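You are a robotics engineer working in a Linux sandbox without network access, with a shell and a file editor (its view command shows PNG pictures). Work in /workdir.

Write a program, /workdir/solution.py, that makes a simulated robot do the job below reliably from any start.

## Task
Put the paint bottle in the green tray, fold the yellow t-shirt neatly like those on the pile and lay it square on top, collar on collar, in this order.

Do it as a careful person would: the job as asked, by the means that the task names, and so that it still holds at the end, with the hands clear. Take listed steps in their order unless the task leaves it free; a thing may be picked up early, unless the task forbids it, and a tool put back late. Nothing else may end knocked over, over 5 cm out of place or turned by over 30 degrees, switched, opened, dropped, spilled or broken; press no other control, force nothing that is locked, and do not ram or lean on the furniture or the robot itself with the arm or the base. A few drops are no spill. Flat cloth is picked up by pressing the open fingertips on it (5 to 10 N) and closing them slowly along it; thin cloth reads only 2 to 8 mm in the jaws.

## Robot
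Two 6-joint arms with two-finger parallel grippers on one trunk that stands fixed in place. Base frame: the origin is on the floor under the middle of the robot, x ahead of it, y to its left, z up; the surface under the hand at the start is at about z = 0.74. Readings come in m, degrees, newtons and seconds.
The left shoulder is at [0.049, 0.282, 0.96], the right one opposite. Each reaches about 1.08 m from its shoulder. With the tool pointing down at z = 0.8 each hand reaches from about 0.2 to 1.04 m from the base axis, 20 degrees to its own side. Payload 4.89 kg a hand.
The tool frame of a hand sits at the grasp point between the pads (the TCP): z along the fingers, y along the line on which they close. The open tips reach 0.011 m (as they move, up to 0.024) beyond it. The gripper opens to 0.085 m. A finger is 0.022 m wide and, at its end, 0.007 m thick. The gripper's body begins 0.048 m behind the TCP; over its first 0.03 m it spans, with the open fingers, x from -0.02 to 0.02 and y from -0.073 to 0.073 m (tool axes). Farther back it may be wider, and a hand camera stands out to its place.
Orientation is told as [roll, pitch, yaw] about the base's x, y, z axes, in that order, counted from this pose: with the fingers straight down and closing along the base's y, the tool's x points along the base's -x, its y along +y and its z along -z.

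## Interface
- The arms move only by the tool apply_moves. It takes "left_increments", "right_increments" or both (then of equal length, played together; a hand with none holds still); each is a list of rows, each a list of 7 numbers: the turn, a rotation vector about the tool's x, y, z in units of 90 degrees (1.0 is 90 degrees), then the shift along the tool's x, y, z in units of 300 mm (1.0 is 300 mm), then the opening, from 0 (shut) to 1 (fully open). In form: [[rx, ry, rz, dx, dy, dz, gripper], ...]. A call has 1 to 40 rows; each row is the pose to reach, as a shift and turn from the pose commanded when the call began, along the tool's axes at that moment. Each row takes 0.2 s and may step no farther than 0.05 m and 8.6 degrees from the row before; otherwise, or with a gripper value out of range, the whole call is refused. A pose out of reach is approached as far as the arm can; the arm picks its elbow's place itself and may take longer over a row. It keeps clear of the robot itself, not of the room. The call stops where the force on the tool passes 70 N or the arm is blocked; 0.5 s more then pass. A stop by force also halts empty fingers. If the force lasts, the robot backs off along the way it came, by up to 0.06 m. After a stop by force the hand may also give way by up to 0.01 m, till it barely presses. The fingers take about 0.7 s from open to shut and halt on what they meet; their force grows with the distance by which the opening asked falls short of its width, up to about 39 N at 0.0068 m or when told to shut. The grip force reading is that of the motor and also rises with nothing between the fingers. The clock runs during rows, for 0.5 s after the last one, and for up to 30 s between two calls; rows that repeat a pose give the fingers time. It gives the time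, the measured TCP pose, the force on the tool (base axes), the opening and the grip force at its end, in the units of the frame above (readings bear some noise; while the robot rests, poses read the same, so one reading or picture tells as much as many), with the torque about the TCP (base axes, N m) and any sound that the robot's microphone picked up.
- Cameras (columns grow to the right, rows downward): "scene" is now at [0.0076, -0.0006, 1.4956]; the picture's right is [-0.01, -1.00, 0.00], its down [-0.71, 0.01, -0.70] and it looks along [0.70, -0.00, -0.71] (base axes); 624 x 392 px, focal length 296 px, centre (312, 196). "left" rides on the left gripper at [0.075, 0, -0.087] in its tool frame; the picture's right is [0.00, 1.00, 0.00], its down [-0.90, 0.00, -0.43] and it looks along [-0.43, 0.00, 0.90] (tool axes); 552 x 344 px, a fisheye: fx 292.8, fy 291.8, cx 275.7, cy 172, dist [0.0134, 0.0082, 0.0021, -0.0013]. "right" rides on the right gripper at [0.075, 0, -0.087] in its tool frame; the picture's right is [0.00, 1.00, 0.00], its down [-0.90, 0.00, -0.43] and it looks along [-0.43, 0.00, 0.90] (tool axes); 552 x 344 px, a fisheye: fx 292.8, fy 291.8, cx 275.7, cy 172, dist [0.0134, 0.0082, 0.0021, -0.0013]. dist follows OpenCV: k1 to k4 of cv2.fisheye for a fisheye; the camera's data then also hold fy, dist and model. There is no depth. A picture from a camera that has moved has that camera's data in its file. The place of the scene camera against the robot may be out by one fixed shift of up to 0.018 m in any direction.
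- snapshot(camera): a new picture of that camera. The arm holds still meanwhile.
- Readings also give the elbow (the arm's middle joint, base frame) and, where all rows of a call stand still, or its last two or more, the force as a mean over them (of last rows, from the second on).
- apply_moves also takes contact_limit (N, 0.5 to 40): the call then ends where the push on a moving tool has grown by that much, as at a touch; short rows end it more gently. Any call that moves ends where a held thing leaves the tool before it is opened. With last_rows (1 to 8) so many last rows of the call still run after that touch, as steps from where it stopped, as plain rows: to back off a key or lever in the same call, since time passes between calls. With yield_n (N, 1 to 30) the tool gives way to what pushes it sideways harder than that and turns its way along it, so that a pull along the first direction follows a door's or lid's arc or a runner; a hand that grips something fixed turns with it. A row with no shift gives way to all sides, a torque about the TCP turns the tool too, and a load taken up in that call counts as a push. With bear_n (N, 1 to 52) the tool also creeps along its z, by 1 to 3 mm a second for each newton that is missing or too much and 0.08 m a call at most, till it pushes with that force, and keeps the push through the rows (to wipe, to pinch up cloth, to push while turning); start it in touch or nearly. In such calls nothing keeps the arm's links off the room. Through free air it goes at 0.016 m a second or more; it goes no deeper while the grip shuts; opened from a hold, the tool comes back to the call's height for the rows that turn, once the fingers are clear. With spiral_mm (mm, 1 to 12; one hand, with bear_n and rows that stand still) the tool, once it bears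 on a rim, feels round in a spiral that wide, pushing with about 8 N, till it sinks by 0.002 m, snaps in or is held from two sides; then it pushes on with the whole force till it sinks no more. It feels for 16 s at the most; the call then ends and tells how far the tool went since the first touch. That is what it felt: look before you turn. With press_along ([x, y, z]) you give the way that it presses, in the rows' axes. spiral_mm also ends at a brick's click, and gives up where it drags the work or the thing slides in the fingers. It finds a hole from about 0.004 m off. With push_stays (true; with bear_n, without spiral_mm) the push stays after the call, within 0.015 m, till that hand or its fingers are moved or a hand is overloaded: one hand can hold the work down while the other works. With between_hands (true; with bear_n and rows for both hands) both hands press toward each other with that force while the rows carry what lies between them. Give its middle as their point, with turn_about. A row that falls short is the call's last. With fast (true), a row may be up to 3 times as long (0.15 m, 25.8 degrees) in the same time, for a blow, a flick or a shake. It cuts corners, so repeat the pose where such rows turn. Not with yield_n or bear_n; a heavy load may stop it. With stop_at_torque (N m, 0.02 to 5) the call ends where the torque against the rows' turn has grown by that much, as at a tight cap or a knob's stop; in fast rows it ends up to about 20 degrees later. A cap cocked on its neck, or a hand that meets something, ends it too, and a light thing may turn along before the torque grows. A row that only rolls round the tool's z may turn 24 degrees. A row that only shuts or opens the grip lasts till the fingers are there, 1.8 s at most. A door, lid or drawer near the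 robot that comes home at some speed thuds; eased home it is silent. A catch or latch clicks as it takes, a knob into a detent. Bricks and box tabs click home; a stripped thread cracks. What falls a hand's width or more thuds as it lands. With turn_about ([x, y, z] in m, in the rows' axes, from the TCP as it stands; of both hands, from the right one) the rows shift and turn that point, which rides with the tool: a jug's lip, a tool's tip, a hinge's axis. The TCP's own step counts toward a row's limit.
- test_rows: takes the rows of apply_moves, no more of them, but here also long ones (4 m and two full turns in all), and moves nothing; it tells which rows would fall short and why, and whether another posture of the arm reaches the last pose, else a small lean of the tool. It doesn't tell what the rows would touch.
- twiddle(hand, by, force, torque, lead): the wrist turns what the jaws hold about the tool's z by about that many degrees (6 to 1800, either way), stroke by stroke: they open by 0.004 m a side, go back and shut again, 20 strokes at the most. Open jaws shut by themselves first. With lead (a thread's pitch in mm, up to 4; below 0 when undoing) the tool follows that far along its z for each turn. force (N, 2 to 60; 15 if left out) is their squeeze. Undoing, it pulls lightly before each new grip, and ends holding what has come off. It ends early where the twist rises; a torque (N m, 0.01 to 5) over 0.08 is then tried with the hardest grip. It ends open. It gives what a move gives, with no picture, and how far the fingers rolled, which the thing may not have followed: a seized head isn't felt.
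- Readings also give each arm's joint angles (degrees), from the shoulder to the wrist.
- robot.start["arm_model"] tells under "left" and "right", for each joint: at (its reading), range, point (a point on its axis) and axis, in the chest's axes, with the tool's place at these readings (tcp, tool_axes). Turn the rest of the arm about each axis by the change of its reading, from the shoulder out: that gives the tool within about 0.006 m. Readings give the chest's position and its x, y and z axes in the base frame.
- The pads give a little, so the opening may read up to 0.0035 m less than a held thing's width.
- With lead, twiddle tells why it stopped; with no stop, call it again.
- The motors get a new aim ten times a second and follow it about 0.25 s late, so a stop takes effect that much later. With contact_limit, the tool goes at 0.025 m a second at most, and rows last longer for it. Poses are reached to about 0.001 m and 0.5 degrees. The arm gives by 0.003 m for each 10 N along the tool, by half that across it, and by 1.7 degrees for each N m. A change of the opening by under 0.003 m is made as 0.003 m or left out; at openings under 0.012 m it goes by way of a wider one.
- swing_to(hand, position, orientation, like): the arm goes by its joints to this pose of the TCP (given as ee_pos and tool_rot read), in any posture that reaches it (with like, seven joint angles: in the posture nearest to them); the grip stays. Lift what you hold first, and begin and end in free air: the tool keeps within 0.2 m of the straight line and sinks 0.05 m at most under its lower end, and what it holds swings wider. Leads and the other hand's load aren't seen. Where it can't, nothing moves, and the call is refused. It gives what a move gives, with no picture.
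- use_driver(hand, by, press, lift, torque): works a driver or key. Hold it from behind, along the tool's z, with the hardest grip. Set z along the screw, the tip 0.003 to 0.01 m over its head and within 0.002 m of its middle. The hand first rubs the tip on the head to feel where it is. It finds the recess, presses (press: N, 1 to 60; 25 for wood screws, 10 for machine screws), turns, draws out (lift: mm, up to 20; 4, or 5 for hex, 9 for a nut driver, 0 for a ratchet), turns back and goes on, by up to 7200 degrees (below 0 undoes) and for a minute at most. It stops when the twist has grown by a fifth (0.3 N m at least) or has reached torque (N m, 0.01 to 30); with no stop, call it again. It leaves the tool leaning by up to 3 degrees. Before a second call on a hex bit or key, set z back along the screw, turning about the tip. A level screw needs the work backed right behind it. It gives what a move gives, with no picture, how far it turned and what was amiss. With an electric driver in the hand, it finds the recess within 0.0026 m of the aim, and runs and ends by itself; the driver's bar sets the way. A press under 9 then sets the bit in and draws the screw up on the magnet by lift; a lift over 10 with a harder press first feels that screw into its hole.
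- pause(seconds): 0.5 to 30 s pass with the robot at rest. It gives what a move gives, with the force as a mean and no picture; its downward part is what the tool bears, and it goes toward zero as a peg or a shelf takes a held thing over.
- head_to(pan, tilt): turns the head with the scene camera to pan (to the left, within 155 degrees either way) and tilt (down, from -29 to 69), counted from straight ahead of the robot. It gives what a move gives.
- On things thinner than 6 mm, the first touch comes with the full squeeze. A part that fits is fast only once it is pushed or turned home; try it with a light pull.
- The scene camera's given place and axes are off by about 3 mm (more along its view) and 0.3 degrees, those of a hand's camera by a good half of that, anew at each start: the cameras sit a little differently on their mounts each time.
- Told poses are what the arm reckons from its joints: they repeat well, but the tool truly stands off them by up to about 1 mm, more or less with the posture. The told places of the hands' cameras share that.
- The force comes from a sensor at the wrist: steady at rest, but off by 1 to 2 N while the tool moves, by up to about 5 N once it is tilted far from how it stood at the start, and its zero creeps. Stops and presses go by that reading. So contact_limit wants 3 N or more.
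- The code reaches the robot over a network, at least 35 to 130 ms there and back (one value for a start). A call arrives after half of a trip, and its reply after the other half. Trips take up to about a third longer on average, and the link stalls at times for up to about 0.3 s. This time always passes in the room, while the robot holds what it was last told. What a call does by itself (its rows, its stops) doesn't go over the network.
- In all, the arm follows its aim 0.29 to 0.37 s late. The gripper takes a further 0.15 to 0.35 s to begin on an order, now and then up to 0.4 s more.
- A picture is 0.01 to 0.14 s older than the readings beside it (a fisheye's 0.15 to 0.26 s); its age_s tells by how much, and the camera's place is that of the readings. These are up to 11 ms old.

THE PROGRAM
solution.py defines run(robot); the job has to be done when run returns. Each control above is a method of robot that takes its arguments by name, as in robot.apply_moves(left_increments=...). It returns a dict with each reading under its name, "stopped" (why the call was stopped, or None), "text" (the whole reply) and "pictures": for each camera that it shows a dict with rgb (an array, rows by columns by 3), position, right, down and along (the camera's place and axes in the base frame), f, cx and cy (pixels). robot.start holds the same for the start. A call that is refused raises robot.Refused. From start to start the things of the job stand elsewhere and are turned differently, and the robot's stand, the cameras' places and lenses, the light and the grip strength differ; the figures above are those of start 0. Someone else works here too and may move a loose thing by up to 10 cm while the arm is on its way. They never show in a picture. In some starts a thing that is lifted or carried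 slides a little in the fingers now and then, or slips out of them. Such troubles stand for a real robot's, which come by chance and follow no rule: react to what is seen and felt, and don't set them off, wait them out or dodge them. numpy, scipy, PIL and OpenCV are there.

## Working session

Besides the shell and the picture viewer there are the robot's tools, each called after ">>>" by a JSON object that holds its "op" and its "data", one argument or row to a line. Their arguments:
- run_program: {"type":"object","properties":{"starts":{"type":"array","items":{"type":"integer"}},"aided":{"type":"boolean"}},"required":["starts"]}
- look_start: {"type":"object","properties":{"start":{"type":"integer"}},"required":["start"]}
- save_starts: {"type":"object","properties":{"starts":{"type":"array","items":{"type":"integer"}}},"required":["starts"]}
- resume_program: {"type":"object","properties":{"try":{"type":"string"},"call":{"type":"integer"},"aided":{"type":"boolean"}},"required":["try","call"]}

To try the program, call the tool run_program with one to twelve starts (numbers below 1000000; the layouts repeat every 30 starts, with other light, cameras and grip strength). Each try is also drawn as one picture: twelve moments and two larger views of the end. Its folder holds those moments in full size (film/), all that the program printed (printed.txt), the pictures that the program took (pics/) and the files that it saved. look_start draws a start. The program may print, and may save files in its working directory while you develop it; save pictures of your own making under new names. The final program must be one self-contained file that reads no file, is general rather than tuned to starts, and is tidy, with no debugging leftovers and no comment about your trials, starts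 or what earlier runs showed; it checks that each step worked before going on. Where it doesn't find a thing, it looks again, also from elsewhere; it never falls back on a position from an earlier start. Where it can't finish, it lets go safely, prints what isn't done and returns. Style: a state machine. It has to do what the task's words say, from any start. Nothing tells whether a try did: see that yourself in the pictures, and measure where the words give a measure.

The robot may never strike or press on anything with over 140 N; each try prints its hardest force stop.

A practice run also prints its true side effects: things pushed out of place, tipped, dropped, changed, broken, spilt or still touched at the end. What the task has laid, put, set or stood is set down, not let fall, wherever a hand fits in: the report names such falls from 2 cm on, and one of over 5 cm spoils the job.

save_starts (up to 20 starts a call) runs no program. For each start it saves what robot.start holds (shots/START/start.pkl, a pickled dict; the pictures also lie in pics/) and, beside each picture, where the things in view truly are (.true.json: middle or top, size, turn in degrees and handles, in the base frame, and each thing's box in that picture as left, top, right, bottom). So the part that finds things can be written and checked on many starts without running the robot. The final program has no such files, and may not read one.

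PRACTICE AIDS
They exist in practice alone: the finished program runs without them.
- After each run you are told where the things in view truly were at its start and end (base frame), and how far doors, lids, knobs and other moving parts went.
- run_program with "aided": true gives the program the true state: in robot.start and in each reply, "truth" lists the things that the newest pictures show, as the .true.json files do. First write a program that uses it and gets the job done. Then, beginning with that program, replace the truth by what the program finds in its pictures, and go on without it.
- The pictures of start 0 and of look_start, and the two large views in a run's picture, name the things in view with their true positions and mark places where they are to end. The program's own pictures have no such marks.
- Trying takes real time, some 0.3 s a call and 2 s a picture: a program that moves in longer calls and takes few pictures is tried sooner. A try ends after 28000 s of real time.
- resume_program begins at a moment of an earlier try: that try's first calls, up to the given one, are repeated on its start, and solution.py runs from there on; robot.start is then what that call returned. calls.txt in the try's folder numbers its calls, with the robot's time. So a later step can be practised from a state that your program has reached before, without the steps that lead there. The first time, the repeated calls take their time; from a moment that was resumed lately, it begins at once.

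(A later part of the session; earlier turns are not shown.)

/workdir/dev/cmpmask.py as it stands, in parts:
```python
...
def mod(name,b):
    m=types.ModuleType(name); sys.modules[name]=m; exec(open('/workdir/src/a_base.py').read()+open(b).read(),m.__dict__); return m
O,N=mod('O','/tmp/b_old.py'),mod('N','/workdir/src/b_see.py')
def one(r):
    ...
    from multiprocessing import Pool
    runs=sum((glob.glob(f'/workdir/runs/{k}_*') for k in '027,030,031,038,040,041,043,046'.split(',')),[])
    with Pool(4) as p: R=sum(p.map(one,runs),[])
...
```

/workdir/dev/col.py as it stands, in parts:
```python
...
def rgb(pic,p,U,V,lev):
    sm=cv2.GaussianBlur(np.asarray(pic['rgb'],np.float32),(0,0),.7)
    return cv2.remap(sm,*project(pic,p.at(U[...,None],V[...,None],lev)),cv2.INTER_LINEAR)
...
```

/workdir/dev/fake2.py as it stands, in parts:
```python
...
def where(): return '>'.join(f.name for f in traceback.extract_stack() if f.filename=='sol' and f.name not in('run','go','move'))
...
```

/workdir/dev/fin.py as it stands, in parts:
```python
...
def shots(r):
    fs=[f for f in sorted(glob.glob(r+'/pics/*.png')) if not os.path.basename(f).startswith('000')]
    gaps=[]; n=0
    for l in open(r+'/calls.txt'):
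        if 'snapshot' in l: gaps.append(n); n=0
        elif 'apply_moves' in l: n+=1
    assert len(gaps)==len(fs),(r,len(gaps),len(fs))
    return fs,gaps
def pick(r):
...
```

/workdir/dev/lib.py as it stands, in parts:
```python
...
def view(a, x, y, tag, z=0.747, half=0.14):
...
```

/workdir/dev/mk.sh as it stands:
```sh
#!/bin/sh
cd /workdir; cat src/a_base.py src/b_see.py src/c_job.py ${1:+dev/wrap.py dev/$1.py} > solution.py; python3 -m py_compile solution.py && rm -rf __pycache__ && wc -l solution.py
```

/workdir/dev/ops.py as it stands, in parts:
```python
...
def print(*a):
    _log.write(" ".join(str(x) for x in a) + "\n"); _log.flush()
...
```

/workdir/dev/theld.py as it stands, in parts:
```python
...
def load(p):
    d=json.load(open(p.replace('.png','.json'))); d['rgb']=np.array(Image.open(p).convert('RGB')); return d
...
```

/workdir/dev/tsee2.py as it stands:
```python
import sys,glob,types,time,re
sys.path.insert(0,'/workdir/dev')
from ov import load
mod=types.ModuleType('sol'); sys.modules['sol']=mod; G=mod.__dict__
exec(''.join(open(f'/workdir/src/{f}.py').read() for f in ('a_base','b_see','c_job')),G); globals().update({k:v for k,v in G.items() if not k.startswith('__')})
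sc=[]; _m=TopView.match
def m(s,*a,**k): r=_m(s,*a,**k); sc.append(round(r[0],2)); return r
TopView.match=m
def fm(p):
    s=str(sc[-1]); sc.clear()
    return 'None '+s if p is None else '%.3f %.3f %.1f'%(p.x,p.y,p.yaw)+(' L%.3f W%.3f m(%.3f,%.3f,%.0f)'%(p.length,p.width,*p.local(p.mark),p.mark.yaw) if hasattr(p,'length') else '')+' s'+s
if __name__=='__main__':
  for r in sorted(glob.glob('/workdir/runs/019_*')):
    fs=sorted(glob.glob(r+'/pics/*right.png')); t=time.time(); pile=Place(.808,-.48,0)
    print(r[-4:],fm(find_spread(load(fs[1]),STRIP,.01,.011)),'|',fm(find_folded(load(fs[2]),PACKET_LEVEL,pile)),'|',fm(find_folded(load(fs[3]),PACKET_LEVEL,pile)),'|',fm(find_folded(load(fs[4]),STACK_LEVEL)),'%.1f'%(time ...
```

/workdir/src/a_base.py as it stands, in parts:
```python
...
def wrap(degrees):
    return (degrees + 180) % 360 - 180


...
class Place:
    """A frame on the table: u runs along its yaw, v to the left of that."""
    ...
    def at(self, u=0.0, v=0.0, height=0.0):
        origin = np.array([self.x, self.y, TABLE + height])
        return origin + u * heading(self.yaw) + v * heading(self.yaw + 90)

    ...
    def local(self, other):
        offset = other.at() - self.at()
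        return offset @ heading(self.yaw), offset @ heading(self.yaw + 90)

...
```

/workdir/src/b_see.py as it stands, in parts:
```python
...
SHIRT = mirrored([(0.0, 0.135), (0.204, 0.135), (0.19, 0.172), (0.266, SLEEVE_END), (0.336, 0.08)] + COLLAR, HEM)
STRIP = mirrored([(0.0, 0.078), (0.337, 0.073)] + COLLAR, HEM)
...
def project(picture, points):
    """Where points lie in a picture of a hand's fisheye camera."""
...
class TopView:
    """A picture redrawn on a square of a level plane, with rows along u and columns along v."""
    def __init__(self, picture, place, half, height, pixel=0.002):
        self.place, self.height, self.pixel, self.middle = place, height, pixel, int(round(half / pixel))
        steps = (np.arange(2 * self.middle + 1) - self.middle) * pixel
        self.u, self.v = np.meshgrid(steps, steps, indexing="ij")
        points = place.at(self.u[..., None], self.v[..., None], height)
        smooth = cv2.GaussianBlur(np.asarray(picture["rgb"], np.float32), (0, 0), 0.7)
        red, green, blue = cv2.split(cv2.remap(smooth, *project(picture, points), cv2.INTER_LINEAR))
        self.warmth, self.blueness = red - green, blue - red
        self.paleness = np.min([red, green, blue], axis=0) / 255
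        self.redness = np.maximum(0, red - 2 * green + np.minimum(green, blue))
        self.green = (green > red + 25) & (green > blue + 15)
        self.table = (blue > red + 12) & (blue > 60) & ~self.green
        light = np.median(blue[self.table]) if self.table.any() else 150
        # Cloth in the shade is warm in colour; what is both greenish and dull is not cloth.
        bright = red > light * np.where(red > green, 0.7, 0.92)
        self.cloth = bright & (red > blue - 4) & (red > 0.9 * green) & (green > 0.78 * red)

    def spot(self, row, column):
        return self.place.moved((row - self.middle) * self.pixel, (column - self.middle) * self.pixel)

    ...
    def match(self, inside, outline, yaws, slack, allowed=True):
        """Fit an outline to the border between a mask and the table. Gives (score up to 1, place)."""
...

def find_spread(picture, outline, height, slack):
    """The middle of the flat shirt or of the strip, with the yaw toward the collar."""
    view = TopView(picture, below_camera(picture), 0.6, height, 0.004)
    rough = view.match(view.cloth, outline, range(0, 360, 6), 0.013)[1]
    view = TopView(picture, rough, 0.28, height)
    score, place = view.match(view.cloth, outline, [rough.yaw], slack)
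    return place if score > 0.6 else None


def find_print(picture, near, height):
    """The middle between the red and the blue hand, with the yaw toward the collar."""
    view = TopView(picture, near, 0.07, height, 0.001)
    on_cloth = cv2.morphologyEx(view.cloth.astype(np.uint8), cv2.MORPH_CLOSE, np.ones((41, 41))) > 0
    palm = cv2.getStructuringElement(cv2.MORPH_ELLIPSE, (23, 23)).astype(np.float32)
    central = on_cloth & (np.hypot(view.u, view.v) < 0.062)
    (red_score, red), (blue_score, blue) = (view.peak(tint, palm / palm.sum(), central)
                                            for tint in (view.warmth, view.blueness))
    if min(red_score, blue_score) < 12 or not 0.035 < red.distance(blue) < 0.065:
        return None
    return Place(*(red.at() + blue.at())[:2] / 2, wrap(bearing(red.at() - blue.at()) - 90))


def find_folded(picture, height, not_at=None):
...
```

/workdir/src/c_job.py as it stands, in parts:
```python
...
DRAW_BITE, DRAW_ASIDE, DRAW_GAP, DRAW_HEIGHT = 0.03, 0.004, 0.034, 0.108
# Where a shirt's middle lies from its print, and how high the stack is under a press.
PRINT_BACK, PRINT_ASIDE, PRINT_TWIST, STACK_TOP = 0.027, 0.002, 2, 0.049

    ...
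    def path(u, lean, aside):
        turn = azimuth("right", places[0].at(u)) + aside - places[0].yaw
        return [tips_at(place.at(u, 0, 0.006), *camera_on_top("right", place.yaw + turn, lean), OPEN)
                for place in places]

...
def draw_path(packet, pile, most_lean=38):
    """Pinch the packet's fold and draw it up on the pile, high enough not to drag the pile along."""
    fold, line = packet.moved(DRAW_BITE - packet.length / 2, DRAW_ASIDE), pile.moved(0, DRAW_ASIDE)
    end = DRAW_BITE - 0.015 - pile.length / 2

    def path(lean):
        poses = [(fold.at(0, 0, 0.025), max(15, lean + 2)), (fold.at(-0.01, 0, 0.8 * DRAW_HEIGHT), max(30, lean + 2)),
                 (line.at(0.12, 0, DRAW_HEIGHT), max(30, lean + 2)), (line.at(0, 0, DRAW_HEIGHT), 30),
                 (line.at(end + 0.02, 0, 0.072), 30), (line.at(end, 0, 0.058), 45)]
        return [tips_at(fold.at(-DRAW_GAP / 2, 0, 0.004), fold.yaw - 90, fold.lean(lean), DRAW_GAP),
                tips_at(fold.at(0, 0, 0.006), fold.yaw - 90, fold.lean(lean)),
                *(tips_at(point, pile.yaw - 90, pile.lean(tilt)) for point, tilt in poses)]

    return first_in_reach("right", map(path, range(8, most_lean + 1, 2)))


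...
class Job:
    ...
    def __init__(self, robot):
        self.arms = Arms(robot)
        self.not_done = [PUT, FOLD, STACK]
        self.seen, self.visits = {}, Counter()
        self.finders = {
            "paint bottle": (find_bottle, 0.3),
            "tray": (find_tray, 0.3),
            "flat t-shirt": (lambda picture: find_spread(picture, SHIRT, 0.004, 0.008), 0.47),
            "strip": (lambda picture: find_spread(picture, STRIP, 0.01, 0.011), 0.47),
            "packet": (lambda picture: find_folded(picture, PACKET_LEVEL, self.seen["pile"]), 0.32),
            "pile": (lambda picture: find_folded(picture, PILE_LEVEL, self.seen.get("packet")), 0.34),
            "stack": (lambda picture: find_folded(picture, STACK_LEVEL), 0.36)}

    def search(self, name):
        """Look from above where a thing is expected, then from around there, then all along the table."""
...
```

>>> {"op": "run_program", "data": {
  "starts": [3364,3367,3368,3369,3370,3372,3373,3375,3378,3381,3385,3389]
}}

```text
start 3364: the program ran to its end; ended at 283 s after 107 calls; force stops 0; side effects: none; picture: runs/047_start3364/film.png
truly, at the start (base frame, m): paint bottle middle [0.827, -0.309, 0.79], turned -105.0 degrees; green tray inside top [0.765, 0.2, 0.744], turned -85.0 degrees; yellow t-shirt middle [0.849, -0.075, 0.742], its own corners (two of the hem, then the upper outer ends) [[0.666, 0.059, 0.742], [0.666, -0.21, 0.745], [0.936, -0.285, 0.743], [0.937, 0.134, 0.743]], the middle of its top edge [1.01, -0.075, 0.742], 100% lying open; green tray middle [0.765, 0.2, 0.75], turned -85.0 degrees
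truly, at the end (base frame, m): paint bottle middle [0.763, 0.201, 0.794], turned -70.0 degrees; green tray inside top [0.765, 0.2, 0.744], turned -85.0 degrees; yellow t-shirt middle [0.796, -0.479, 0.792], its own corners (two of the hem, then the upper outer ends) [[0.883, -0.454, 0.791], [0.865, -0.518, 0.79], [0.833, -0.437, 0.8], [0.827, -0.529, 0.79]], the middle of its top edge [0.885, -0.483, 0.785], 27% lying open; folded yellow t-shirt middle [0.808, -0.48, 0.77], turned -92.0 degrees; folded yellow t-shirt middle [0.804, -0.48, 0.75], turned -95.0 degrees; paint pot strip middle [0.81, 0.65, 0.748], turned -12.0 degrees; green tray middle [0.765, 0.2, 0.75], turned -85.0 degrees
Done.

start 3367: the program ran to its end; ended at 319 s after 125 calls; force stops 0; side effects: none; picture: runs/047_start3367/film.png
truly, at the start (base frame, m): paint bottle middle [0.629, -0.188, 0.79], turned -81.0 degrees; green tray inside top [0.684, 0.273, 0.744], turned -89.0 degrees; yellow t-shirt middle [0.799, 0.025, 0.742], its own corners (two of the hem, then the upper outer ends) [[0.617, 0.16, 0.742], [0.616, -0.11, 0.745], [0.886, -0.185, 0.743], [0.887, 0.234, 0.743]], the middle of its top edge [0.96, 0.025, 0.742], 100% lying open; green tray middle [0.684, 0.273, 0.75], turned -89.0 degrees; folded yellow t-shirt middle [0.725, -0.348, 0.77], turned -84.0 degrees; folded yellow t-shirt middle [0.723, -0.343, 0.75], turned -87.0 degrees
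truly, at the end (base frame, m): paint bottle middle [0.684, 0.276, 0.794], turned -50.0 degrees; green tray inside top [0.684, 0.273, 0.744], turned -89.0 degrees; yellow t-shirt middle [0.719, -0.35, 0.792], its own corners (two of the hem, then the upper outer ends) [[0.798, -0.33, 0.788], [0.795, -0.377, 0.79], [0.755, -0.301, 0.795], [0.761, -0.365, 0.788]], the middle of its top edge [0.808, -0.344, 0.786], 27% lying open; folded yellow t-shirt middle [0.725, -0.348, 0.77], turned -84.0 degrees; folded yellow t-shirt middle [0.723, -0.343, 0.75], turned -87.0 degrees; green tray middle [0.684, 0.273, 0.75], turned -89.0 degrees; paint pot strip middle [0.76, 0.75, 0.748], turned -12.0 degrees; long wall middle [0.633, -0.83, 0.762], turned 90.0 degrees; long wall middle [0.685, -0.83, 0.762], turned -90.0 degrees
Done.

start 3368: the program ran to its end; ended at 302 s after 114 calls; force stops 0; side effects: none; picture: runs/047_start3368/film.png
truly, at the start (base frame, m): paint bottle middle [0.714, -0.198, 0.79], turned -109.0 degrees; green tray inside top [0.753, 0.281, 0.744], turned -95.0 degrees; yellow t-shirt middle [0.849, 0.025, 0.742], its own corners (two of the hem, then the upper outer ends) [[0.667, 0.159, 0.742], [0.666, -0.11, 0.745], [0.936, -0.185, 0.743], [0.937, 0.234, 0.743]], the middle of its top edge [1.01, 0.025, 0.742], 100% lying open; folded yellow t-shirt middle [0.833, -0.37, 0.77], turned -70.0 degrees; folded yellow t-shirt middle [0.829, -0.362, 0.75], turned -73.0 degrees; green tray middle [0.753, 0.281, 0.75], turned -95.0 degrees
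truly, at the end (base frame, m): paint bottle middle [0.753, 0.283, 0.794], turned -80.0 degrees; green tray inside top [0.753, 0.281, 0.744], turned -95.0 degrees; yellow t-shirt middle [0.82, -0.375, 0.791], its own corners (two of the hem, then the upper outer ends) [[0.893, -0.329, 0.787], [0.899, -0.379, 0.79], [0.836, -0.313, 0.794], [0.871, -0.389, 0.791]], the middle of its top edge [0.9, -0.338, 0.788], 27% lying open; folded yellow t-shirt middle [0.833, -0.37, 0.77], turned -70.0 degrees; green tray middle [0.753, 0.281, 0.75], turned -95.0 degrees; folded yellow t-shirt middle [0.829, -0.362, 0.75], turned -73.0 degrees; long wall middle [0.683, -0.83, 0.762], turned 90.0 degrees; paint pot strip middle [0.81, 0.75, 0.748], turned -12.0 degrees; long wall middle [0.735, -0.83, 0.762], turned -90.0 degrees
Done.

start 3369: the program ran to its end; ended at 292 s after 113 calls; force stops 0; side effects: none; picture: runs/047_start3369/film.png
truly, at the start (base frame, m): paint bottle middle [0.742, -0.162, 0.79], turned -79.0 degrees; green tray inside top [0.726, 0.25, 0.744], turned -88.0 degrees; yellow t-shirt middle [0.849, 0.025, 0.742], its own corners (two of the hem, then the upper outer ends) [[0.667, 0.159, 0.742], [0.666, -0.11, 0.745], [0.936, -0.185, 0.743], [0.937, 0.234, 0.743]], the middle of its top edge [1.01, 0.025, 0.742], 100% lying open; green tray middle [0.726, 0.25, 0.75], turned -88.0 degrees; folded yellow t-shirt middle [0.814, -0.375, 0.77], turned -100.0 degrees; folded yellow t-shirt middle [0.811, -0.379, 0.75], turned -103.0 degrees
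truly, at the end (base frame, m): paint bottle middle [0.728, 0.251, 0.794], turned -51.0 degrees; green tray inside top [0.726, 0.25, 0.744], turned -88.0 degrees; yellow t-shirt middle [0.802, -0.367, 0.791], its own corners (two of the hem, then the upper outer ends) [[0.89, -0.342, 0.789], [0.882, -0.408, 0.79], [0.838, -0.318, 0.796], [0.817, -0.421, 0.79]], the middle of its top edge [0.89, -0.375, 0.787], 27% lying open; folded yellow t-shirt middle [0.814, -0.375, 0.77], turned -100.0 degrees; folded yellow t-shirt middle [0.811, -0.379, 0.75], turned -103.0 degrees; green tray middle [0.726, 0.25, 0.75], turned -88.0 degrees; long wall middle [0.683, -0.83, 0.762], turned 90.0 degrees; paint pot strip middle [0.81, 0.75, 0.748], turned -12.0 degrees; long wall middle [0.735, -0.83, 0.762], turned -90.0 degrees
Done.

start 3370: the program ran to its end; ended at 339 s after 131 calls; force stops 0; side effects: none; picture: runs/047_start3370/film.png
truly, at the start (base frame, m): paint bottle middle [0.688, -0.32, 0.79], turned -109.0 degrees; green tray inside top [0.739, 0.147, 0.744], turned -95.0 degrees; yellow t-shirt middle [0.848, -0.125, 0.742], its own corners (two of the hem, then the upper outer ends) [[0.666, 0.009, 0.742], [0.666, -0.26, 0.745], [0.936, -0.335, 0.743], [0.936, 0.084, 0.743]], the middle of its top edge [1.009, -0.125, 0.742], 100% lying open; green tray middle [0.739, 0.147, 0.75], turned -95.0 degrees; folded yellow t-shirt middle [0.857, -0.515, 0.77], turned -113.0 degrees; folded yellow t-shirt middle [0.854, -0.515, 0.75], turned -116.0 degrees
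truly, at the end (base frame, m): paint bottle middle [0.737, 0.152, 0.794], turned -73.0 degrees; green tray inside top [0.739, 0.147, 0.744], turned -95.0 degrees; yellow t-shirt middle [0.849, -0.51, 0.791], its own corners (two of the hem, then the upper outer ends) [[0.937, -0.511, 0.79], [0.904, -0.571, 0.79], [0.904, -0.492, 0.794], [0.865, -0.56, 0.79]], the middle of its top edge [0.927, -0.545, 0.785], 28% lying open; paint pot strip middle [0.81, 0.6, 0.748], turned -12.0 degrees; folded yellow t-shirt middle [0.857, -0.515, 0.77], turned -113.0 degrees; folded yellow t-shirt middle [0.854, -0.515, 0.75], turned -115.0 degrees
Done.

start 3372: the program ran to its end; ended at 324 s after 122 calls; force stops 0; side effects: none; picture: runs/047_start3372/film.png
truly, at the start (base frame, m): paint bottle middle [0.766, -0.253, 0.79], turned -69.0 degrees; green tray inside top [0.707, 0.143, 0.744], turned -82.0 degrees; yellow t-shirt middle [0.799, -0.075, 0.742], its own corners (two of the hem, then the upper outer ends) [[0.616, 0.06, 0.742], [0.617, -0.209, 0.745], [0.886, -0.284, 0.743], [0.886, 0.134, 0.743]], the middle of its top edge [0.96, -0.075, 0.742], 100% lying open; green tray middle [0.707, 0.143, 0.75], turned -82.0 degrees; folded yellow t-shirt middle [0.767, -0.445, 0.77], turned -122.0 degrees; folded yellow t-shirt middle [0.765, -0.44, 0.75], turned -125.0 degrees
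truly, at the end (base frame, m): paint bottle middle [0.706, 0.146, 0.794], turned -39.0 degrees; green tray inside top [0.707, 0.143, 0.744], turned -82.0 degrees; yellow t-shirt middle [0.756, -0.441, 0.792], its own corners (two of the hem, then the upper outer ends) [[0.828, -0.471, 0.789], [0.794, -0.508, 0.79], [0.816, -0.427, 0.794], [0.764, -0.495, 0.79]], the middle of its top edge [0.834, -0.489, 0.783], 28% lying open; folded yellow t-shirt middle [0.768, -0.445, 0.77], turned -122.0 degrees; folded yellow t-shirt middle [0.765, -0.439, 0.75], turned -124.0 degrees; paint pot strip middle [0.76, 0.65, 0.748], turned -12.0 degrees
Done.

start 3373: the program ran to its end; ended at 293 s after 113 calls; force stops 0; side effects: none; picture: runs/047_start3373/film.png
truly, at the start (base frame, m): paint bottle middle [0.74, -0.209, 0.79], turned -101.0 degrees; green tray inside top [0.746, 0.192, 0.744], turned -105.0 degrees; yellow t-shirt middle [0.849, -0.025, 0.742], its own corners (two of the hem, then the upper outer ends) [[0.667, 0.109, 0.742], [0.666, -0.16, 0.745], [0.936, -0.235, 0.743], [0.937, 0.184, 0.743]], the middle of its top edge [1.01, -0.025, 0.742], 100% lying open; green tray middle [0.746, 0.192, 0.75], turned -105.0 degrees; folded yellow t-shirt middle [0.89, -0.357, 0.77], turned -71.0 degrees; folded yellow t-shirt middle [0.886, -0.35, 0.75], turned -74.0 degrees
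truly, at the end (base frame, m): paint bottle middle [0.746, 0.193, 0.794], turned -75.0 degrees; green tray inside top [0.746, 0.192, 0.744], turned -105.0 degrees; yellow t-shirt middle [0.879, -0.356, 0.792], its own corners (two of the hem, then the upper outer ends) [[0.946, -0.309, 0.789], [0.962, -0.363, 0.792], [0.897, -0.303, 0.796], [0.921, -0.355, 0.791]], the middle of its top edge [0.96, -0.323, 0.785], 27% lying open; paint pot strip middle [0.81, 0.7, 0.748], turned -12.0 degrees; folded yellow t-shirt middle [0.891, -0.357, 0.77], turned -72.0 degrees; folded yellow t-shirt middle [0.887, -0.349, 0.75], turned -74.0 degrees; green tray middle [0.746, 0.192, 0.75], turned -105.0 degrees
Done.

start 3375: the program ran to its end; ended at 305 s after 117 calls; force stops 0; side effects: none; picture: runs/047_start3375/film.png
truly, at the start (base frame, m): paint bottle middle [0.689, -0.305, 0.79], turned -73.0 degrees; green tray inside top [0.672, 0.115, 0.744], turned -91.0 degrees; yellow t-shirt middle [0.798, -0.125, 0.742], its own corners (two of the hem, then the upper outer ends) [[0.616, 0.01, 0.742], [0.616, -0.26, 0.745], [0.886, -0.335, 0.743], [0.886, 0.084, 0.743]], the middle of its top edge [0.959, -0.125, 0.742], 100% lying open; folded yellow t-shirt middle [0.75, -0.482, 0.77], turned -120.0 degrees; green tray middle [0.672, 0.115, 0.75], turned -91.0 degrees; folded yellow t-shirt middle [0.747, -0.478, 0.75], turned -123.0 degrees
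truly, at the end (base frame, m): paint bottle middle [0.674, 0.116, 0.794], turned -39.0 degrees; green tray inside top [0.672, 0.115, 0.744], turned -91.0 degrees; yellow t-shirt middle [0.741, -0.475, 0.792], its own corners (two of the hem, then the upper outer ends) [[0.833, -0.488, 0.787], [0.787, -0.539, 0.79], [0.799, -0.463, 0.794], [0.748, -0.526, 0.79]], the middle of its top edge [0.819, -0.515, 0.785], 28% lying open; folded yellow t-shirt middle [0.75, -0.482, 0.77], turned -120.0 degrees; folded yellow t-shirt middle [0.747, -0.478, 0.75], turned -123.0 degrees; paint pot strip middle [0.76, 0.6, 0.748], turned -12.0 degrees
Done.

start 3378: the program ran to its end; ended at 322 s after 121 calls; force stops 0; side effects: none; picture: runs/047_start3378/film.png
truly, at the start (base frame, m): paint bottle middle [0.862, -0.237, 0.79], turned -92.0 degrees; green tray inside top [0.861, 0.215, 0.744], turned -109.0 degrees; yellow t-shirt middle [0.899, -0.075, 0.742], its own corners (two of the hem, then the upper outer ends) [[0.716, 0.059, 0.742], [0.716, -0.21, 0.745], [0.986, -0.285, 0.743], [0.987, 0.134, 0.743]], the middle of its top edge [1.06, -0.075, 0.742], 100% lying open; folded yellow t-shirt middle [0.844, -0.45, 0.77], turned -109.0 degrees; folded yellow t-shirt middle [0.841, -0.452, 0.75], turned -111.0 degrees; green tray middle [0.861, 0.215, 0.75], turned -109.0 degrees
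truly, at the end (base frame, m): paint bottle middle [0.86, 0.215, 0.794], turned -65.0 degrees; green tray inside top [0.861, 0.215, 0.744], turned -109.0 degrees; yellow t-shirt middle [0.836, -0.446, 0.792], its own corners (two of the hem, then the upper outer ends) [[0.91, -0.463, 0.789], [0.89, -0.489, 0.79], [0.891, -0.424, 0.794], [0.857, -0.509, 0.791]], the middle of its top edge [0.922, -0.467, 0.784], 28% lying open; folded yellow t-shirt middle [0.843, -0.45, 0.77], turned -109.0 degrees; folded yellow t-shirt middle [0.841, -0.452, 0.75], turned -112.0 degrees; paint pot strip middle [0.86, 0.65, 0.748], turned -12.0 degrees
Done.

start 3381: the program ran to its end; ended at 288 s after 107 calls; force stops 0; side effects: none; picture: runs/047_start3381/film.png
truly, at the start (base frame, m): paint bottle middle [0.713, -0.317, 0.79], turned -129.0 degrees; green tray inside top [0.779, 0.145, 0.744], turned -103.0 degrees; yellow t-shirt middle [0.848, -0.125, 0.742], its own corners (two of the hem, then the upper outer ends) [[0.666, 0.009, 0.742], [0.666, -0.26, 0.745], [0.936, -0.335, 0.743], [0.936, 0.084, 0.743]], the middle of its top edge [1.009, -0.125, 0.742], 100% lying open; green tray middle [0.779, 0.145, 0.75], turned -103.0 degrees; folded yellow t-shirt middle [0.824, -0.549, 0.77], turned -63.0 degrees; folded yellow t-shirt middle [0.819, -0.544, 0.75], turned -65.0 degrees
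truly, at the end (base frame, m): paint bottle middle [0.779, 0.147, 0.794], turned -96.0 degrees; green tray inside top [0.779, 0.145, 0.744], turned -103.0 degrees; yellow t-shirt middle [0.805, -0.558, 0.792], its own corners (two of the hem, then the upper outer ends) [[0.863, -0.491, 0.788], [0.879, -0.552, 0.791], [0.818, -0.502, 0.794], [0.851, -0.589, 0.793]], the middle of its top edge [0.886, -0.518, 0.786], 27% lying open; folded yellow t-shirt middle [0.824, -0.549, 0.77], turned -63.0 degrees; folded yellow t-shirt middle [0.819, -0.544, 0.75], turned -65.0 degrees; paint pot strip middle [0.81, 0.6, 0.748], turned -12.0 degrees
Done.

start 3385: the program ran to its end; ended at 287 s after 106 calls; force stops 0; side effects: none; picture: runs/047_start3385/film.png
truly, at the start (base frame, m): paint bottle middle [0.647, -0.166, 0.79], turned -68.0 degrees; green tray inside top [0.706, 0.28, 0.744], turned -77.0 degrees; yellow t-shirt middle [0.799, 0.025, 0.742], its own corners (two of the hem, then the upper outer ends) [[0.617, 0.16, 0.742], [0.616, -0.11, 0.745], [0.886, -0.185, 0.743], [0.887, 0.234, 0.743]], the middle of its top edge [0.96, 0.025, 0.742], 100% lying open; folded yellow t-shirt middle [0.788, -0.341, 0.77], turned -94.0 degrees; folded yellow t-shirt middle [0.784, -0.342, 0.75], turned -97.0 degrees; green tray middle [0.706, 0.28, 0.75], turned -77.0 degrees
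truly, at the end (base frame, m): paint bottle middle [0.707, 0.283, 0.794], turned -40.0 degrees; green tray inside top [0.706, 0.28, 0.744], turned -77.0 degrees; yellow t-shirt middle [0.776, -0.337, 0.792], its own corners (two of the hem, then the upper outer ends) [[0.862, -0.311, 0.787], [0.84, -0.371, 0.789], [0.818, -0.293, 0.795], [0.801, -0.379, 0.788]], the middle of its top edge [0.866, -0.345, 0.783], 28% lying open; folded yellow t-shirt middle [0.788, -0.341, 0.77], turned -94.0 degrees; green tray middle [0.706, 0.28, 0.75], turned -77.0 degrees; folded yellow t-shirt middle [0.784, -0.342, 0.75], turned -97.0 degrees; paint pot strip middle [0.76, 0.75, 0.748], turned -12.0 degrees; long wall middle [0.633, -0.83, 0.762], turned 90.0 degrees; long wall middle [0.685, -0.83, 0.762], turned -90.0 degrees
Done.

start 3389: the program ran to its end; ended at 295 s after 114 calls; force stops 0; side effects: none; picture: runs/047_start3389/film.png
truly, at the start (base frame, m): paint bottle middle [0.76, -0.303, 0.79], turned -108.0 degrees; green tray inside top [0.76, 0.129, 0.744], turned -87.0 degrees; yellow t-shirt middle [0.848, -0.125, 0.742], its own corners (two of the hem, then the upper outer ends) [[0.666, 0.009, 0.742], [0.666, -0.26, 0.745], [0.936, -0.335, 0.743], [0.936, 0.084, 0.743]], the middle of its top edge [1.009, -0.125, 0.742], 100% lying open; folded yellow t-shirt middle [0.802, -0.526, 0.77], turned -126.0 degrees; folded yellow t-shirt middle [0.8, -0.518, 0.75], turned -128.0 degrees; green tray middle [0.76, 0.129, 0.75], turned -87.0 degrees
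truly, at the end (base frame, m): paint bottle middle [0.76, 0.129, 0.794], turned -76.0 degrees; green tray inside top [0.76, 0.129, 0.744], turned -87.0 degrees; yellow t-shirt middle [0.797, -0.517, 0.792], its own corners (two of the hem, then the upper outer ends) [[0.874, -0.541, 0.79], [0.847, -0.595, 0.789], [0.851, -0.497, 0.796], [0.803, -0.583, 0.79]], the middle of its top edge [0.871, -0.564, 0.786], 27% lying open; folded yellow t-shirt middle [0.802, -0.526, 0.77], turned -126.0 degrees; folded yellow t-shirt middle [0.8, -0.518, 0.75], turned -128.0 degrees; paint pot strip middle [0.81, 0.6, 0.748], turned -12.0 degrees
Done.
```

```bash
cd /workdir; python3 dev/fin.py 047 st | sed 's/ | st0.*| st/ | st/'
```

```text
3364 L4 pk0(176,158) berth(222,3,2)(181,153) strokes 1 | st (186,160) mk(-27,4,0) over[fold,collar,R,L](6,4,0,-2)
3367 L7 pk0(185,153) berth(224,2,2)(188,150) strokes 3 | st (191,163) mk(-26,2,0) over[fold,collar,R,L](6,9,8,-4)
3368 L8 pk0(179,161) berth(221,0,2)(183,156) strokes 2 | st (189,159) mk(-30,2,4) over[fold,collar,R,L](8,2,-2,0)
3369 L9 pk0(174,151) berth(223,1,1)(174,150) strokes 2 | st (183,160) mk(-29,3,5) over[fold,collar,R,L](9,5,-8,6)
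3370 L10 pk0(181,163) berth(223,1,1)(183,161) strokes 4 | st (187,169) mk(-25,1,-1) over[fold,collar,R,L](6,5,4,2)
3372 L12 pk0(183,155) berth(224,6,2)(186,154) strokes 3 | st (188,163) mk(-27,0,1) over[fold,collar,R,L](9,3,2,-2)
3373 L13 pk0(181,157) berth(206,2,0)(182,151) strokes 2 | st (187,157) mk(-28,2,6) over[fold,collar,R,L](5,6,-6,0)
3375 L15 pk0(151,160) berth(225,3,1)(184,157) strokes 1 | st (191,162) mk(-31,6,3) over[fold,collar,R,L](8,4,0,0)
3378 L18 pk0(181,155) berth(224,2,2)(185,157) strokes 2 | st (190,165) mk(-22,7,2) over[fold,collar,R,L](6,5,0,0)
3381 L21 pk0(178,156) berth(225,5,2)(181,149) strokes 1 | st (189,158) mk(-34,1,2) over[fold,collar,R,L](16,-5,-2,-2)
3385 L25 pk0(183,161) berth(224,4,1)(186,154) strokes 1 | st (191,161) mk(-25,6,2) over[fold,collar,R,L](9,5,-4,0)
3389 L29 pk0(179,158) berth(225,1,0)(181,157) strokes 2 | st (187,165) mk(-30,2,3) over[fold,collar,R,L](9,6,-4,8)
```

View /workdir/pics/o.png

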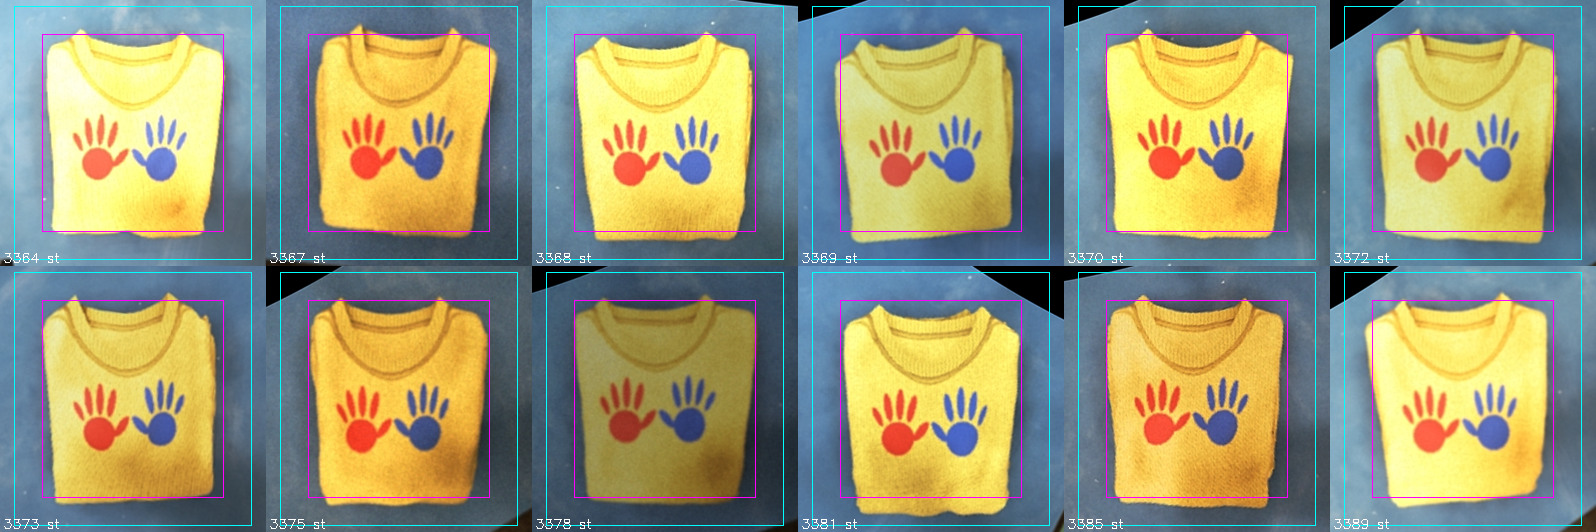

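```bash
cd /workdir; python3 - <<'E'
import sys; sys.path.insert(0,'/workdir/dev')
from cmpmask import *
import cv2; from PIL import Image
r='/workdir/runs/047_start3375'; P=pick(r); pic=load(P['pk0']); T=[pic['rgb']]
for M in (O,N):
    pk=M.find_folded(pic,.012,M.Place(.75,-.482,0)); print(pk.length,pk.width)
    v=M.TopView(pic,pk,.14,.012,.001); m=np.dstack([v.cloth*255,v.cloth*255,v.table*255]).astype(np.uint8)[::-1,::-1]; T.append(cv2.resize(m,(344,344)))
U=np.arange(-.125,-.05,.006); c,w=M.project(pic,pk.at(U[:,None],0*U[:,None],.012)); print([pic['rgb'][int(y),int(x)].tolist() for x,y in zip(c,w)])
Image.fromarray(np.hstack(T)).save('pics/o.png')
E
```

```text
0.149 0.161
0.151 0.16
[[56, 62, 66], [55, 62, 66], [51, 55, 60], [56, 55, 50], [141, 110, 56], [165, 125, 62], [174, 131, 67], [184, 142, 70], [189, 144, 73], [199, 155, 81], [193, 150, 71], [200, 159, 84], [211, 171, 83]]
```

View /workdir/pics/o.png

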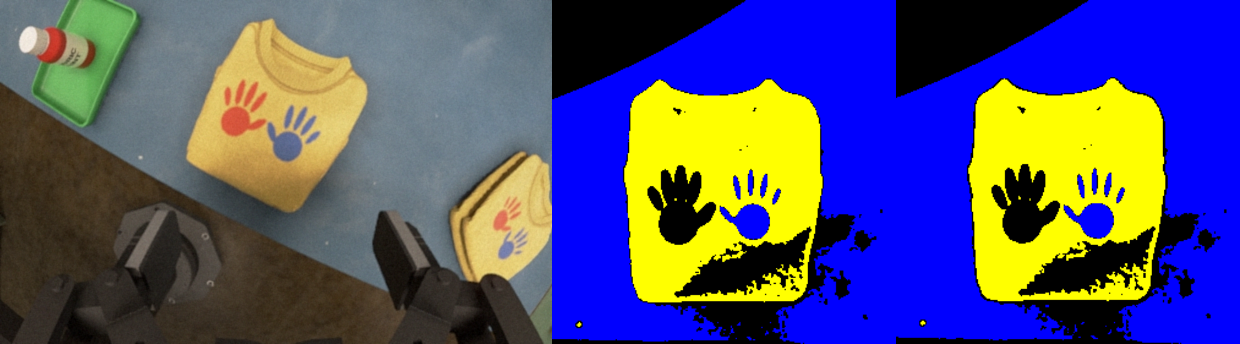

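```bash
cd /workdir; cp src/b_see.py /tmp/b_old.py; python3 - <<'E'
p='src/b_see.py'; s=open(p).read()
a=s.index("        # Cloth in the shade"); b=s.index("    def spot(")
s=s[:a]+'''        # Cloth is pale or yellow in the light and orange in the shade; what is greenish and dull is not cloth.
        bright = red > light * np.where(red > green, 0.7, 0.92)
        yellow = (red > blue - 4) & (red > 0.9 * green) & (green > np.minimum(0.78 * red, (red + blue) / 2))
        self.cloth = bright & yellow

'''+s[b:]
open(p,'w').write(s)
E
sed -i "s/043,046'/043,046,047'/" dev/cmpmask.py dev/col.py
cat > dev/col2.py <<'E'
import sys,glob; sys.path.insert(0,'/workdir/dev')
from col import *
def one(r):
    try: P=pick(r)
    except Exception: return []
    out=[]
    for k,lev in (('pk0',.012),('pk',.012),('st',.048)):
        pic=load(P[k]); f_=find_folded(pic,lev)
        if f_ is None: continue
        v=TopView(pic,f_.mark,.14,lev,.002); im=rgb(pic,v.place,v.u,v.v,lev); light=np.median(im[...,2][v.table])
        p=im[(v.u<-.03)&(v.u>-.05)&(np.abs(v.v)<.055)]; R,G,B=p.T; q=lambda x:round(float(np.percentile(x,5)),2)
        out.append((q(G/R),q((G-B)/np.maximum(R-B,1)*60),q(R/light),q(np.abs(v.table).mean()*np.ones(1)),r.split('start')[-1],k))
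    return out
if __name__=='__main__':
    from multiprocessing import Pool
    runs=sum((glob.glob(f'/workdir/runs/{k}_*') for k in '027,030,031,038,040,041,043,046,047'.split(',')),[])
    with Pool(4) as p: R=sum(p.map(one,runs),[])
    for i,n in enumerate(('g/r','hue','r/light','table share')): print(n,[(x[i],)+x[4:] for x in sorted(R,key=lambda x:x[i])[:7]])
E
python3 dev/col2.py; python3 dev/cmpmask.py
```

```text
g/r [(0.72, '3332', 'pk0'), (0.75, '3238', 'pk'), (0.75, '3250', 'pk0'), (0.75, '3385', 'pk0'), (0.76, '3017', 'pk0'), (0.76, '3017', 'st'), (0.76, '3003', 'pk0')]
hue [(34.06, '3332', 'pk0'), (35.47, '3385', 'pk0'), (35.5, '3250', 'pk0'), (35.89, '3238', 'pk'), (35.95, '3017', 'pk0'), (35.98, '3017', 'st'), (35.99, '3238', 'pk0')]
r/light [(0.8, '3220', 'pk0'), (0.83, '3230', 'pk0'), (0.83, '3233', 'pk0'), (0.89, '3232', 'pk0'), (0.9, '3259', 'pk0'), (0.91, '3250', 'pk0'), (0.92, '3105', 'pk0')]
table share [(0.38, '3332', 'pk0'), (0.39, '3016', 'pk0'), (0.39, '3332', 'st'), (0.42, '3016', 'pk'), (0.42, '3359', 'pk'), (0.42, '3332', 'pk'), (0.46, '3015', 'pk0')]
none: [('3235', 'flat', True, True)]
flat 107 median [0. 0. 0. 0. 0.] p95 [0. 0. 0. 0. 0.]
strip 108 median [ 0.  0. -0.  0.  0.] p95 [0.2 1.3 0.3 0.  0. ]
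pk0 108 median [-0.  0.  0.  0.  0.] p95 [1.  0.2 0.5 2.  0.6]
pk 108 median [0. 0. 0. 0. 0.] p95 [0.  0.  0.1 0.  0. ]
pile 108 median [0. 0. 0. 0. 0.] p95 [0. 0. 0. 0. 0.]
st0 108 median [0. 0. 0. 0. 0.] p95 [0.4 0.2 0.2 0.  1. ]
st 108 median [0. 0. 0. 0. 0.] p95 [0.2 0.  0.1 0.6 0.6]
[('3238', 'pk0', [-6.0, 0.0, 0.0, 11.0, 0.0]), ('3250', 'pk0', [-6.0, 0.0, -0.0, 13.0, 0.0]), ('3332', 'strip', [-10.0, 3.0, 179.0, 0.0, 0.0]), ('3332', 'pk0', [-8.0, 0.0, -1.0, 15.0, 0.0]), ('3375', 'pk0', [-14.0, 0.0, -0.0, 29.0, 0.0])]
```

```bash
cd /workdir; python3 - <<'E'
def sub(s,a,b):
    assert s.count(a)==1,a; return s.replace(a,b)
p='src/b_see.py'; s=open(p).read()
s=sub(s,'def find_spread(picture, outline, height, slack):','def find_spread(picture, outline, height, slack, yaws=range(0, 360, 6)):')
s=sub(s,'view.match(view.cloth, outline, range(0, 360, 6), 0.013)[1]','view.match(view.cloth, outline, yaws, 0.013)[1]')
s=sub(s,'''def find_print(picture''','''def find_strip(picture, yaw):
    """The strip's outline is much alike both ways round, so it is sought near the yaw it was laid with."""
    return find_spread(picture, STRIP, 0.01, 0.011, yaw + np.arange(-60, 61, 6))


def find_print(picture''')
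open(p,'w').write(s)
p='src/c_job.py'; s=open(p).read()
s=sub(s,'lambda picture: find_spread(picture, STRIP, 0.01, 0.011)','lambda picture: find_strip(picture, self.seen["strip"].yaw)')
s=sub(s,'STACK_TOP = 0.027, 0.002','STACK_TOP = 0.024, 0.002')
s=sub(s,'end = DRAW_BITE - 0.015 - pile.length / 2','end = DRAW_BITE - 0.012 - pile.length / 2')
open(p,'w').write(s)
E
cat > dev/audit.py <<'E'
"""audit.py runs: spread of every cloth measure and match score over saved pictures, to spot outliers"""
import sys,glob; sys.path.insert(0,'/workdir/dev')
from fin import *
import tsee2
def one(r):
    P=pick(r); fs=shots(r)[0]; P['flat']=fs[fs.index(P['strip'])-1]; n=r.split('start')[-1]; out=[]
    for k in ('flat','strip','pk0','pk','pile','st0'):
        pic=load(P[k]); tsee2.sc.clear()
        p=find_spread(pic,SHIRT,.004,.008) if k=='flat' else find_strip(pic,0) if k=='strip' else find_folded(pic,dict(pk0=.012,pk=.012,pile=.033).get(k,.048))
        if p is None: print('NONE',n,k); continue
        m=dict(score=tsee2.sc[-1])
        if k in('flat','strip','pk0'): m['yaw']=p.yaw
        if hasattr(p,'length'): m.update(L=p.length*1e3,W=p.width*1e3,mu=p.local(p.mark)[0]*1e3,mv=p.local(p.mark)[1]*1e3,myaw=wrap(p.mark.yaw-p.yaw))
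        out.append((n,k,m))
    return out
if __name__=='__main__':
    from multiprocessing import Pool
    runs=sum((glob.glob(f'/workdir/runs/{k}_*') for k in sys.argv[1].split(',')),[])
    with Pool(4) as p: R=sum(p.map(one,runs),[])
    for k in ('flat','strip','pk0','pk','pile','st0'):
        D=[x for x in R if x[1]==k]; s=k
        for q in D[0][2]:
            o=sorted(D,key=lambda x:x[2][q]); g=lambda x:('%.2f' if q=='score' else '%.0f')%x[2][q]
            s+=f" | {q} {g(o[0])}({o[0][0]}) {g(o[len(o)//2])} {g(o[-1])}({o[-1][0]})"
        print(s)
E
python3 dev/audit.py 027,030,031,038,040,041,043,046,047
```

```text
NONE 3235 flat
flat | score 0.72(3332) 0.92 0.96(3330) | yaw -0(3212) 0 0(3097)
strip | score 0.70(3332) 0.83 0.89(3022) | yaw -2(3210) -0 4(3353)
pk0 | score 0.69(3332) 0.92 0.96(3213) | yaw -6(3221) 0 7(3028) | L 170(3233) 178 187(3332) | W 151(3369) 162 185(3015) | mu -26(3389) -21 -17(3005) | mv -3(3238) 3 8(3016) | myaw -1(3229) 1 5(3023)
pk | score 0.66(3332) 0.90 0.95(3227) | L 174(3369) 182 189(3359) | W 149(3381) 158 190(3015) | mu -25(3227) -20 -14(3005) | mv -10(3015) 2 9(3016) | myaw -2(3003) 3 7(3368)
pile | score 0.76(3332) 0.94 0.96(3367) | L 167(3096) 171 176(3332) | W 155(3110) 158 164(3332) | mu -29(3229) -28 -27(3336) | mv 5(3013) 6 7(3239) | myaw 0(3225) 2 3(3016)
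st0 | score 0.69(3332) 0.83 0.90(3259) | L 182(3330) 190 197(3025) | W 158(3381) 169 190(3251) | mu -30(3217) -26 -17(3005) | mv -8(3015) 2 7(3378) | myaw -6(3236) 1 7(3108)
```

```bash
cd /workdir; cat > dev/cast.py <<'E'
import glob,numpy as np,re
from PIL import Image
R=[]
for f in glob.glob('/workdir/runs/0[2-4]*/pics/*_right.png')+glob.glob('/workdir/runs/0[2-4]*/pics/*_left.png')+glob.glob('/workdir/shots/*/pics/*[tf]t.png'):
    n=re.search(r'(?:start|shots/)(\d+)',f)[1]; R.append((n,f.split('_')[-1][0],f))
seen={}
for n,h,f in sorted(R,key=lambda x:x[2]): seen.setdefault((n,h),[]).append(f)
out=[]
for k,fs in seen.items():
    f=fs[min(len(fs)-1,2)]; im=np.asarray(Image.open(f).convert('RGB').resize((69,43),Image.BOX),float).reshape(-1,3); im=im[im.sum(1)>200]
    d=im[:,2]/im[:,0]; t=np.median(im[(d>np.percentile(d,70))],axis=0); out.append((round(t[2]/t[0],2),k,t.round().tolist(),f))
out.sort(); print(len(out),np.percentile([o[0] for o in out],[1,5,25,50,75,95,99]).round(2))
for o in out[:8]+out[-2:]: print(o[:3])
Image.fromarray(np.hstack([np.asarray(Image.open(o[3]).convert('RGB').resize((390,243))) for o in out[:4]])).save('/workdir/pics/o.png')
E
python3 dev/cast.py
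```

```text
446 [1.21 1.27 1.34 1.4  1.46 1.55 1.58]
(np.float64(0.89), ('2495', 'r'), [239.0, 234.0, 213.0])
(np.float64(1.15), ('3136', 'r'), [165.0, 178.0, 189.0])
(np.float64(1.15), ('3332', 'r'), [165.0, 177.0, 189.0])
(np.float64(1.18), ('3016', 'r'), [131.0, 145.0, 154.0])
(np.float64(1.21), ('3375', 'r'), [128.0, 144.0, 155.0])
(np.float64(1.22), ('3157', 'r'), [121.0, 138.0, 148.0])
(np.float64(1.23), ('3354', 'l'), [149.0, 165.0, 184.0])
(np.float64(1.25), ('2686', 'r'), [133.0, 154.0, 166.0])
(np.float64(1.62), ('3184', 'r'), [138.0, 180.0, 223.0])
(np.float64(1.88), ('3245', 'l'), [129.0, 192.0, 242.0])
```

View /workdir/pics/o.png

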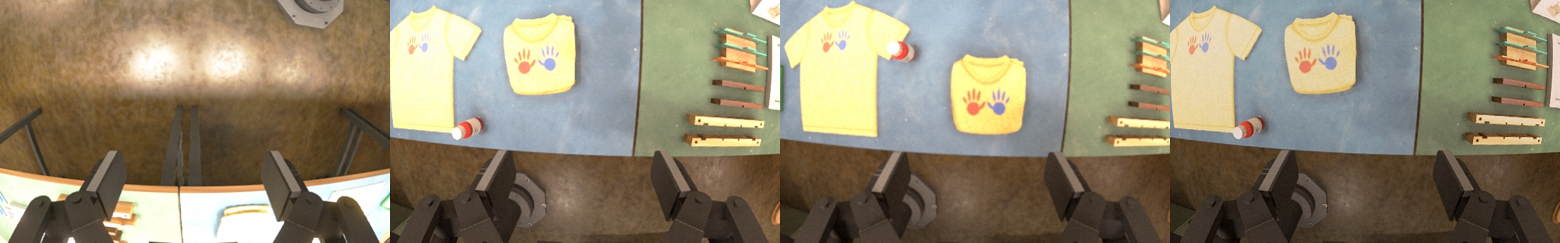

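```bash
cd /workdir; sed 's/blue > red + 12/blue > red + 5/' src/b_see.py > /tmp/b_alt.py; cat > dev/warm.py <<'E'
import sys; sys.path.insert(0,'/workdir/dev')
from cmpmask import *
A=mod('A','/tmp/b_alt.py')
def one(a):
    r,w=a; P=pick(r); fs=shots(r)[0]; P['flat']=fs[fs.index(P['strip'])-1]; s=f"{r[-4:]} warm {w}:"
    for M in (N,A):
        sc=[]; om=M.TopView.match
        def m(s_,*a,om=om,**k): x=om(s_,*a,**k); sc.append(x[0]); return x
        M.TopView.match=m
        for k in ('flat','strip','pk0','pk','st0'):
            pic=load(P[k]); pic['rgb']=np.clip(pic['rgb']*np.array([1+w,1,1-w]),0,255)
            p=M.find_spread(pic,M.SHIRT,.004,.008) if k=='flat' else M.find_strip(pic,0) if k=='strip' else M.find_folded(pic,dict(pk0=.012,pk=.012).get(k,.048))
            s+=' %.2f'%sc[-1]+('X' if p is None else '(%d,%d)'%(p.length*1e3,p.width*1e3) if hasattr(p,'length') else '')
        M.TopView.match=om; s+=' |'
    return s
if __name__=='__main__':
    from multiprocessing import Pool
    J=[(glob.glob(f'/workdir/runs/*_start{n}')[0],w) for n,ws in ((3332,(0,.015,.03)),(3016,(0,.03)),(3229,(0,-.03)),(3259,(0,))) for w in ws]
    with Pool(4) as p: print('\n'.join(p.map(one,J)))
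E
python3 dev/warm.py
```

```text
3332 warm 0: 0.72 0.70 0.69(187,152) 0.66(188,153) 0.69(191,171) | 0.82 0.76 0.77(187,153) 0.77(190,153) 0.82(193,172) |
3332 warm 0.015: 0.64 0.67 0.67(187,159) 0.61(203,159) 0.59(193,174) | 0.74 0.74 0.71(187,158) 0.67(204,158) 0.74(209,175) |
3332 warm 0.03: 0.52X 0.57X 0.59(191,217) 0.48X 0.39X | 0.62 0.69 0.68(187,213) 0.57(207,188) 0.60(226,186) |
3016 warm 0: 0.77 0.74 0.73(182,161) 0.73(184,157) 0.74(195,165) | 0.86 0.80 0.84(182,161) 0.84(184,158) 0.82(195,164) |
3016 warm 0.03: 0.61 0.65 0.63(184,165) 0.54X 0.55(196,169) | 0.72 0.74 0.73(183,172) 0.69(194,168) 0.72(196,170) |
3229 warm 0: 0.92 0.77 0.87(183,160) 0.86(183,161) 0.81(193,168) | 0.93 0.77 0.87(182,160) 0.86(183,161) 0.82(193,168) |
3229 warm -0.03: 0.82 0.70 0.85(181,159) 0.85(183,160) 0.80(193,167) | 0.78 0.66 0.84(181,159) 0.84(182,160) 0.78(193,167) |
3259 warm 0: 0.92 0.84 0.95(177,162) 0.94(181,166) 0.90(183,173) | 0.92 0.84 0.95(177,162) 0.94(181,166) 0.89(183,173) |
```

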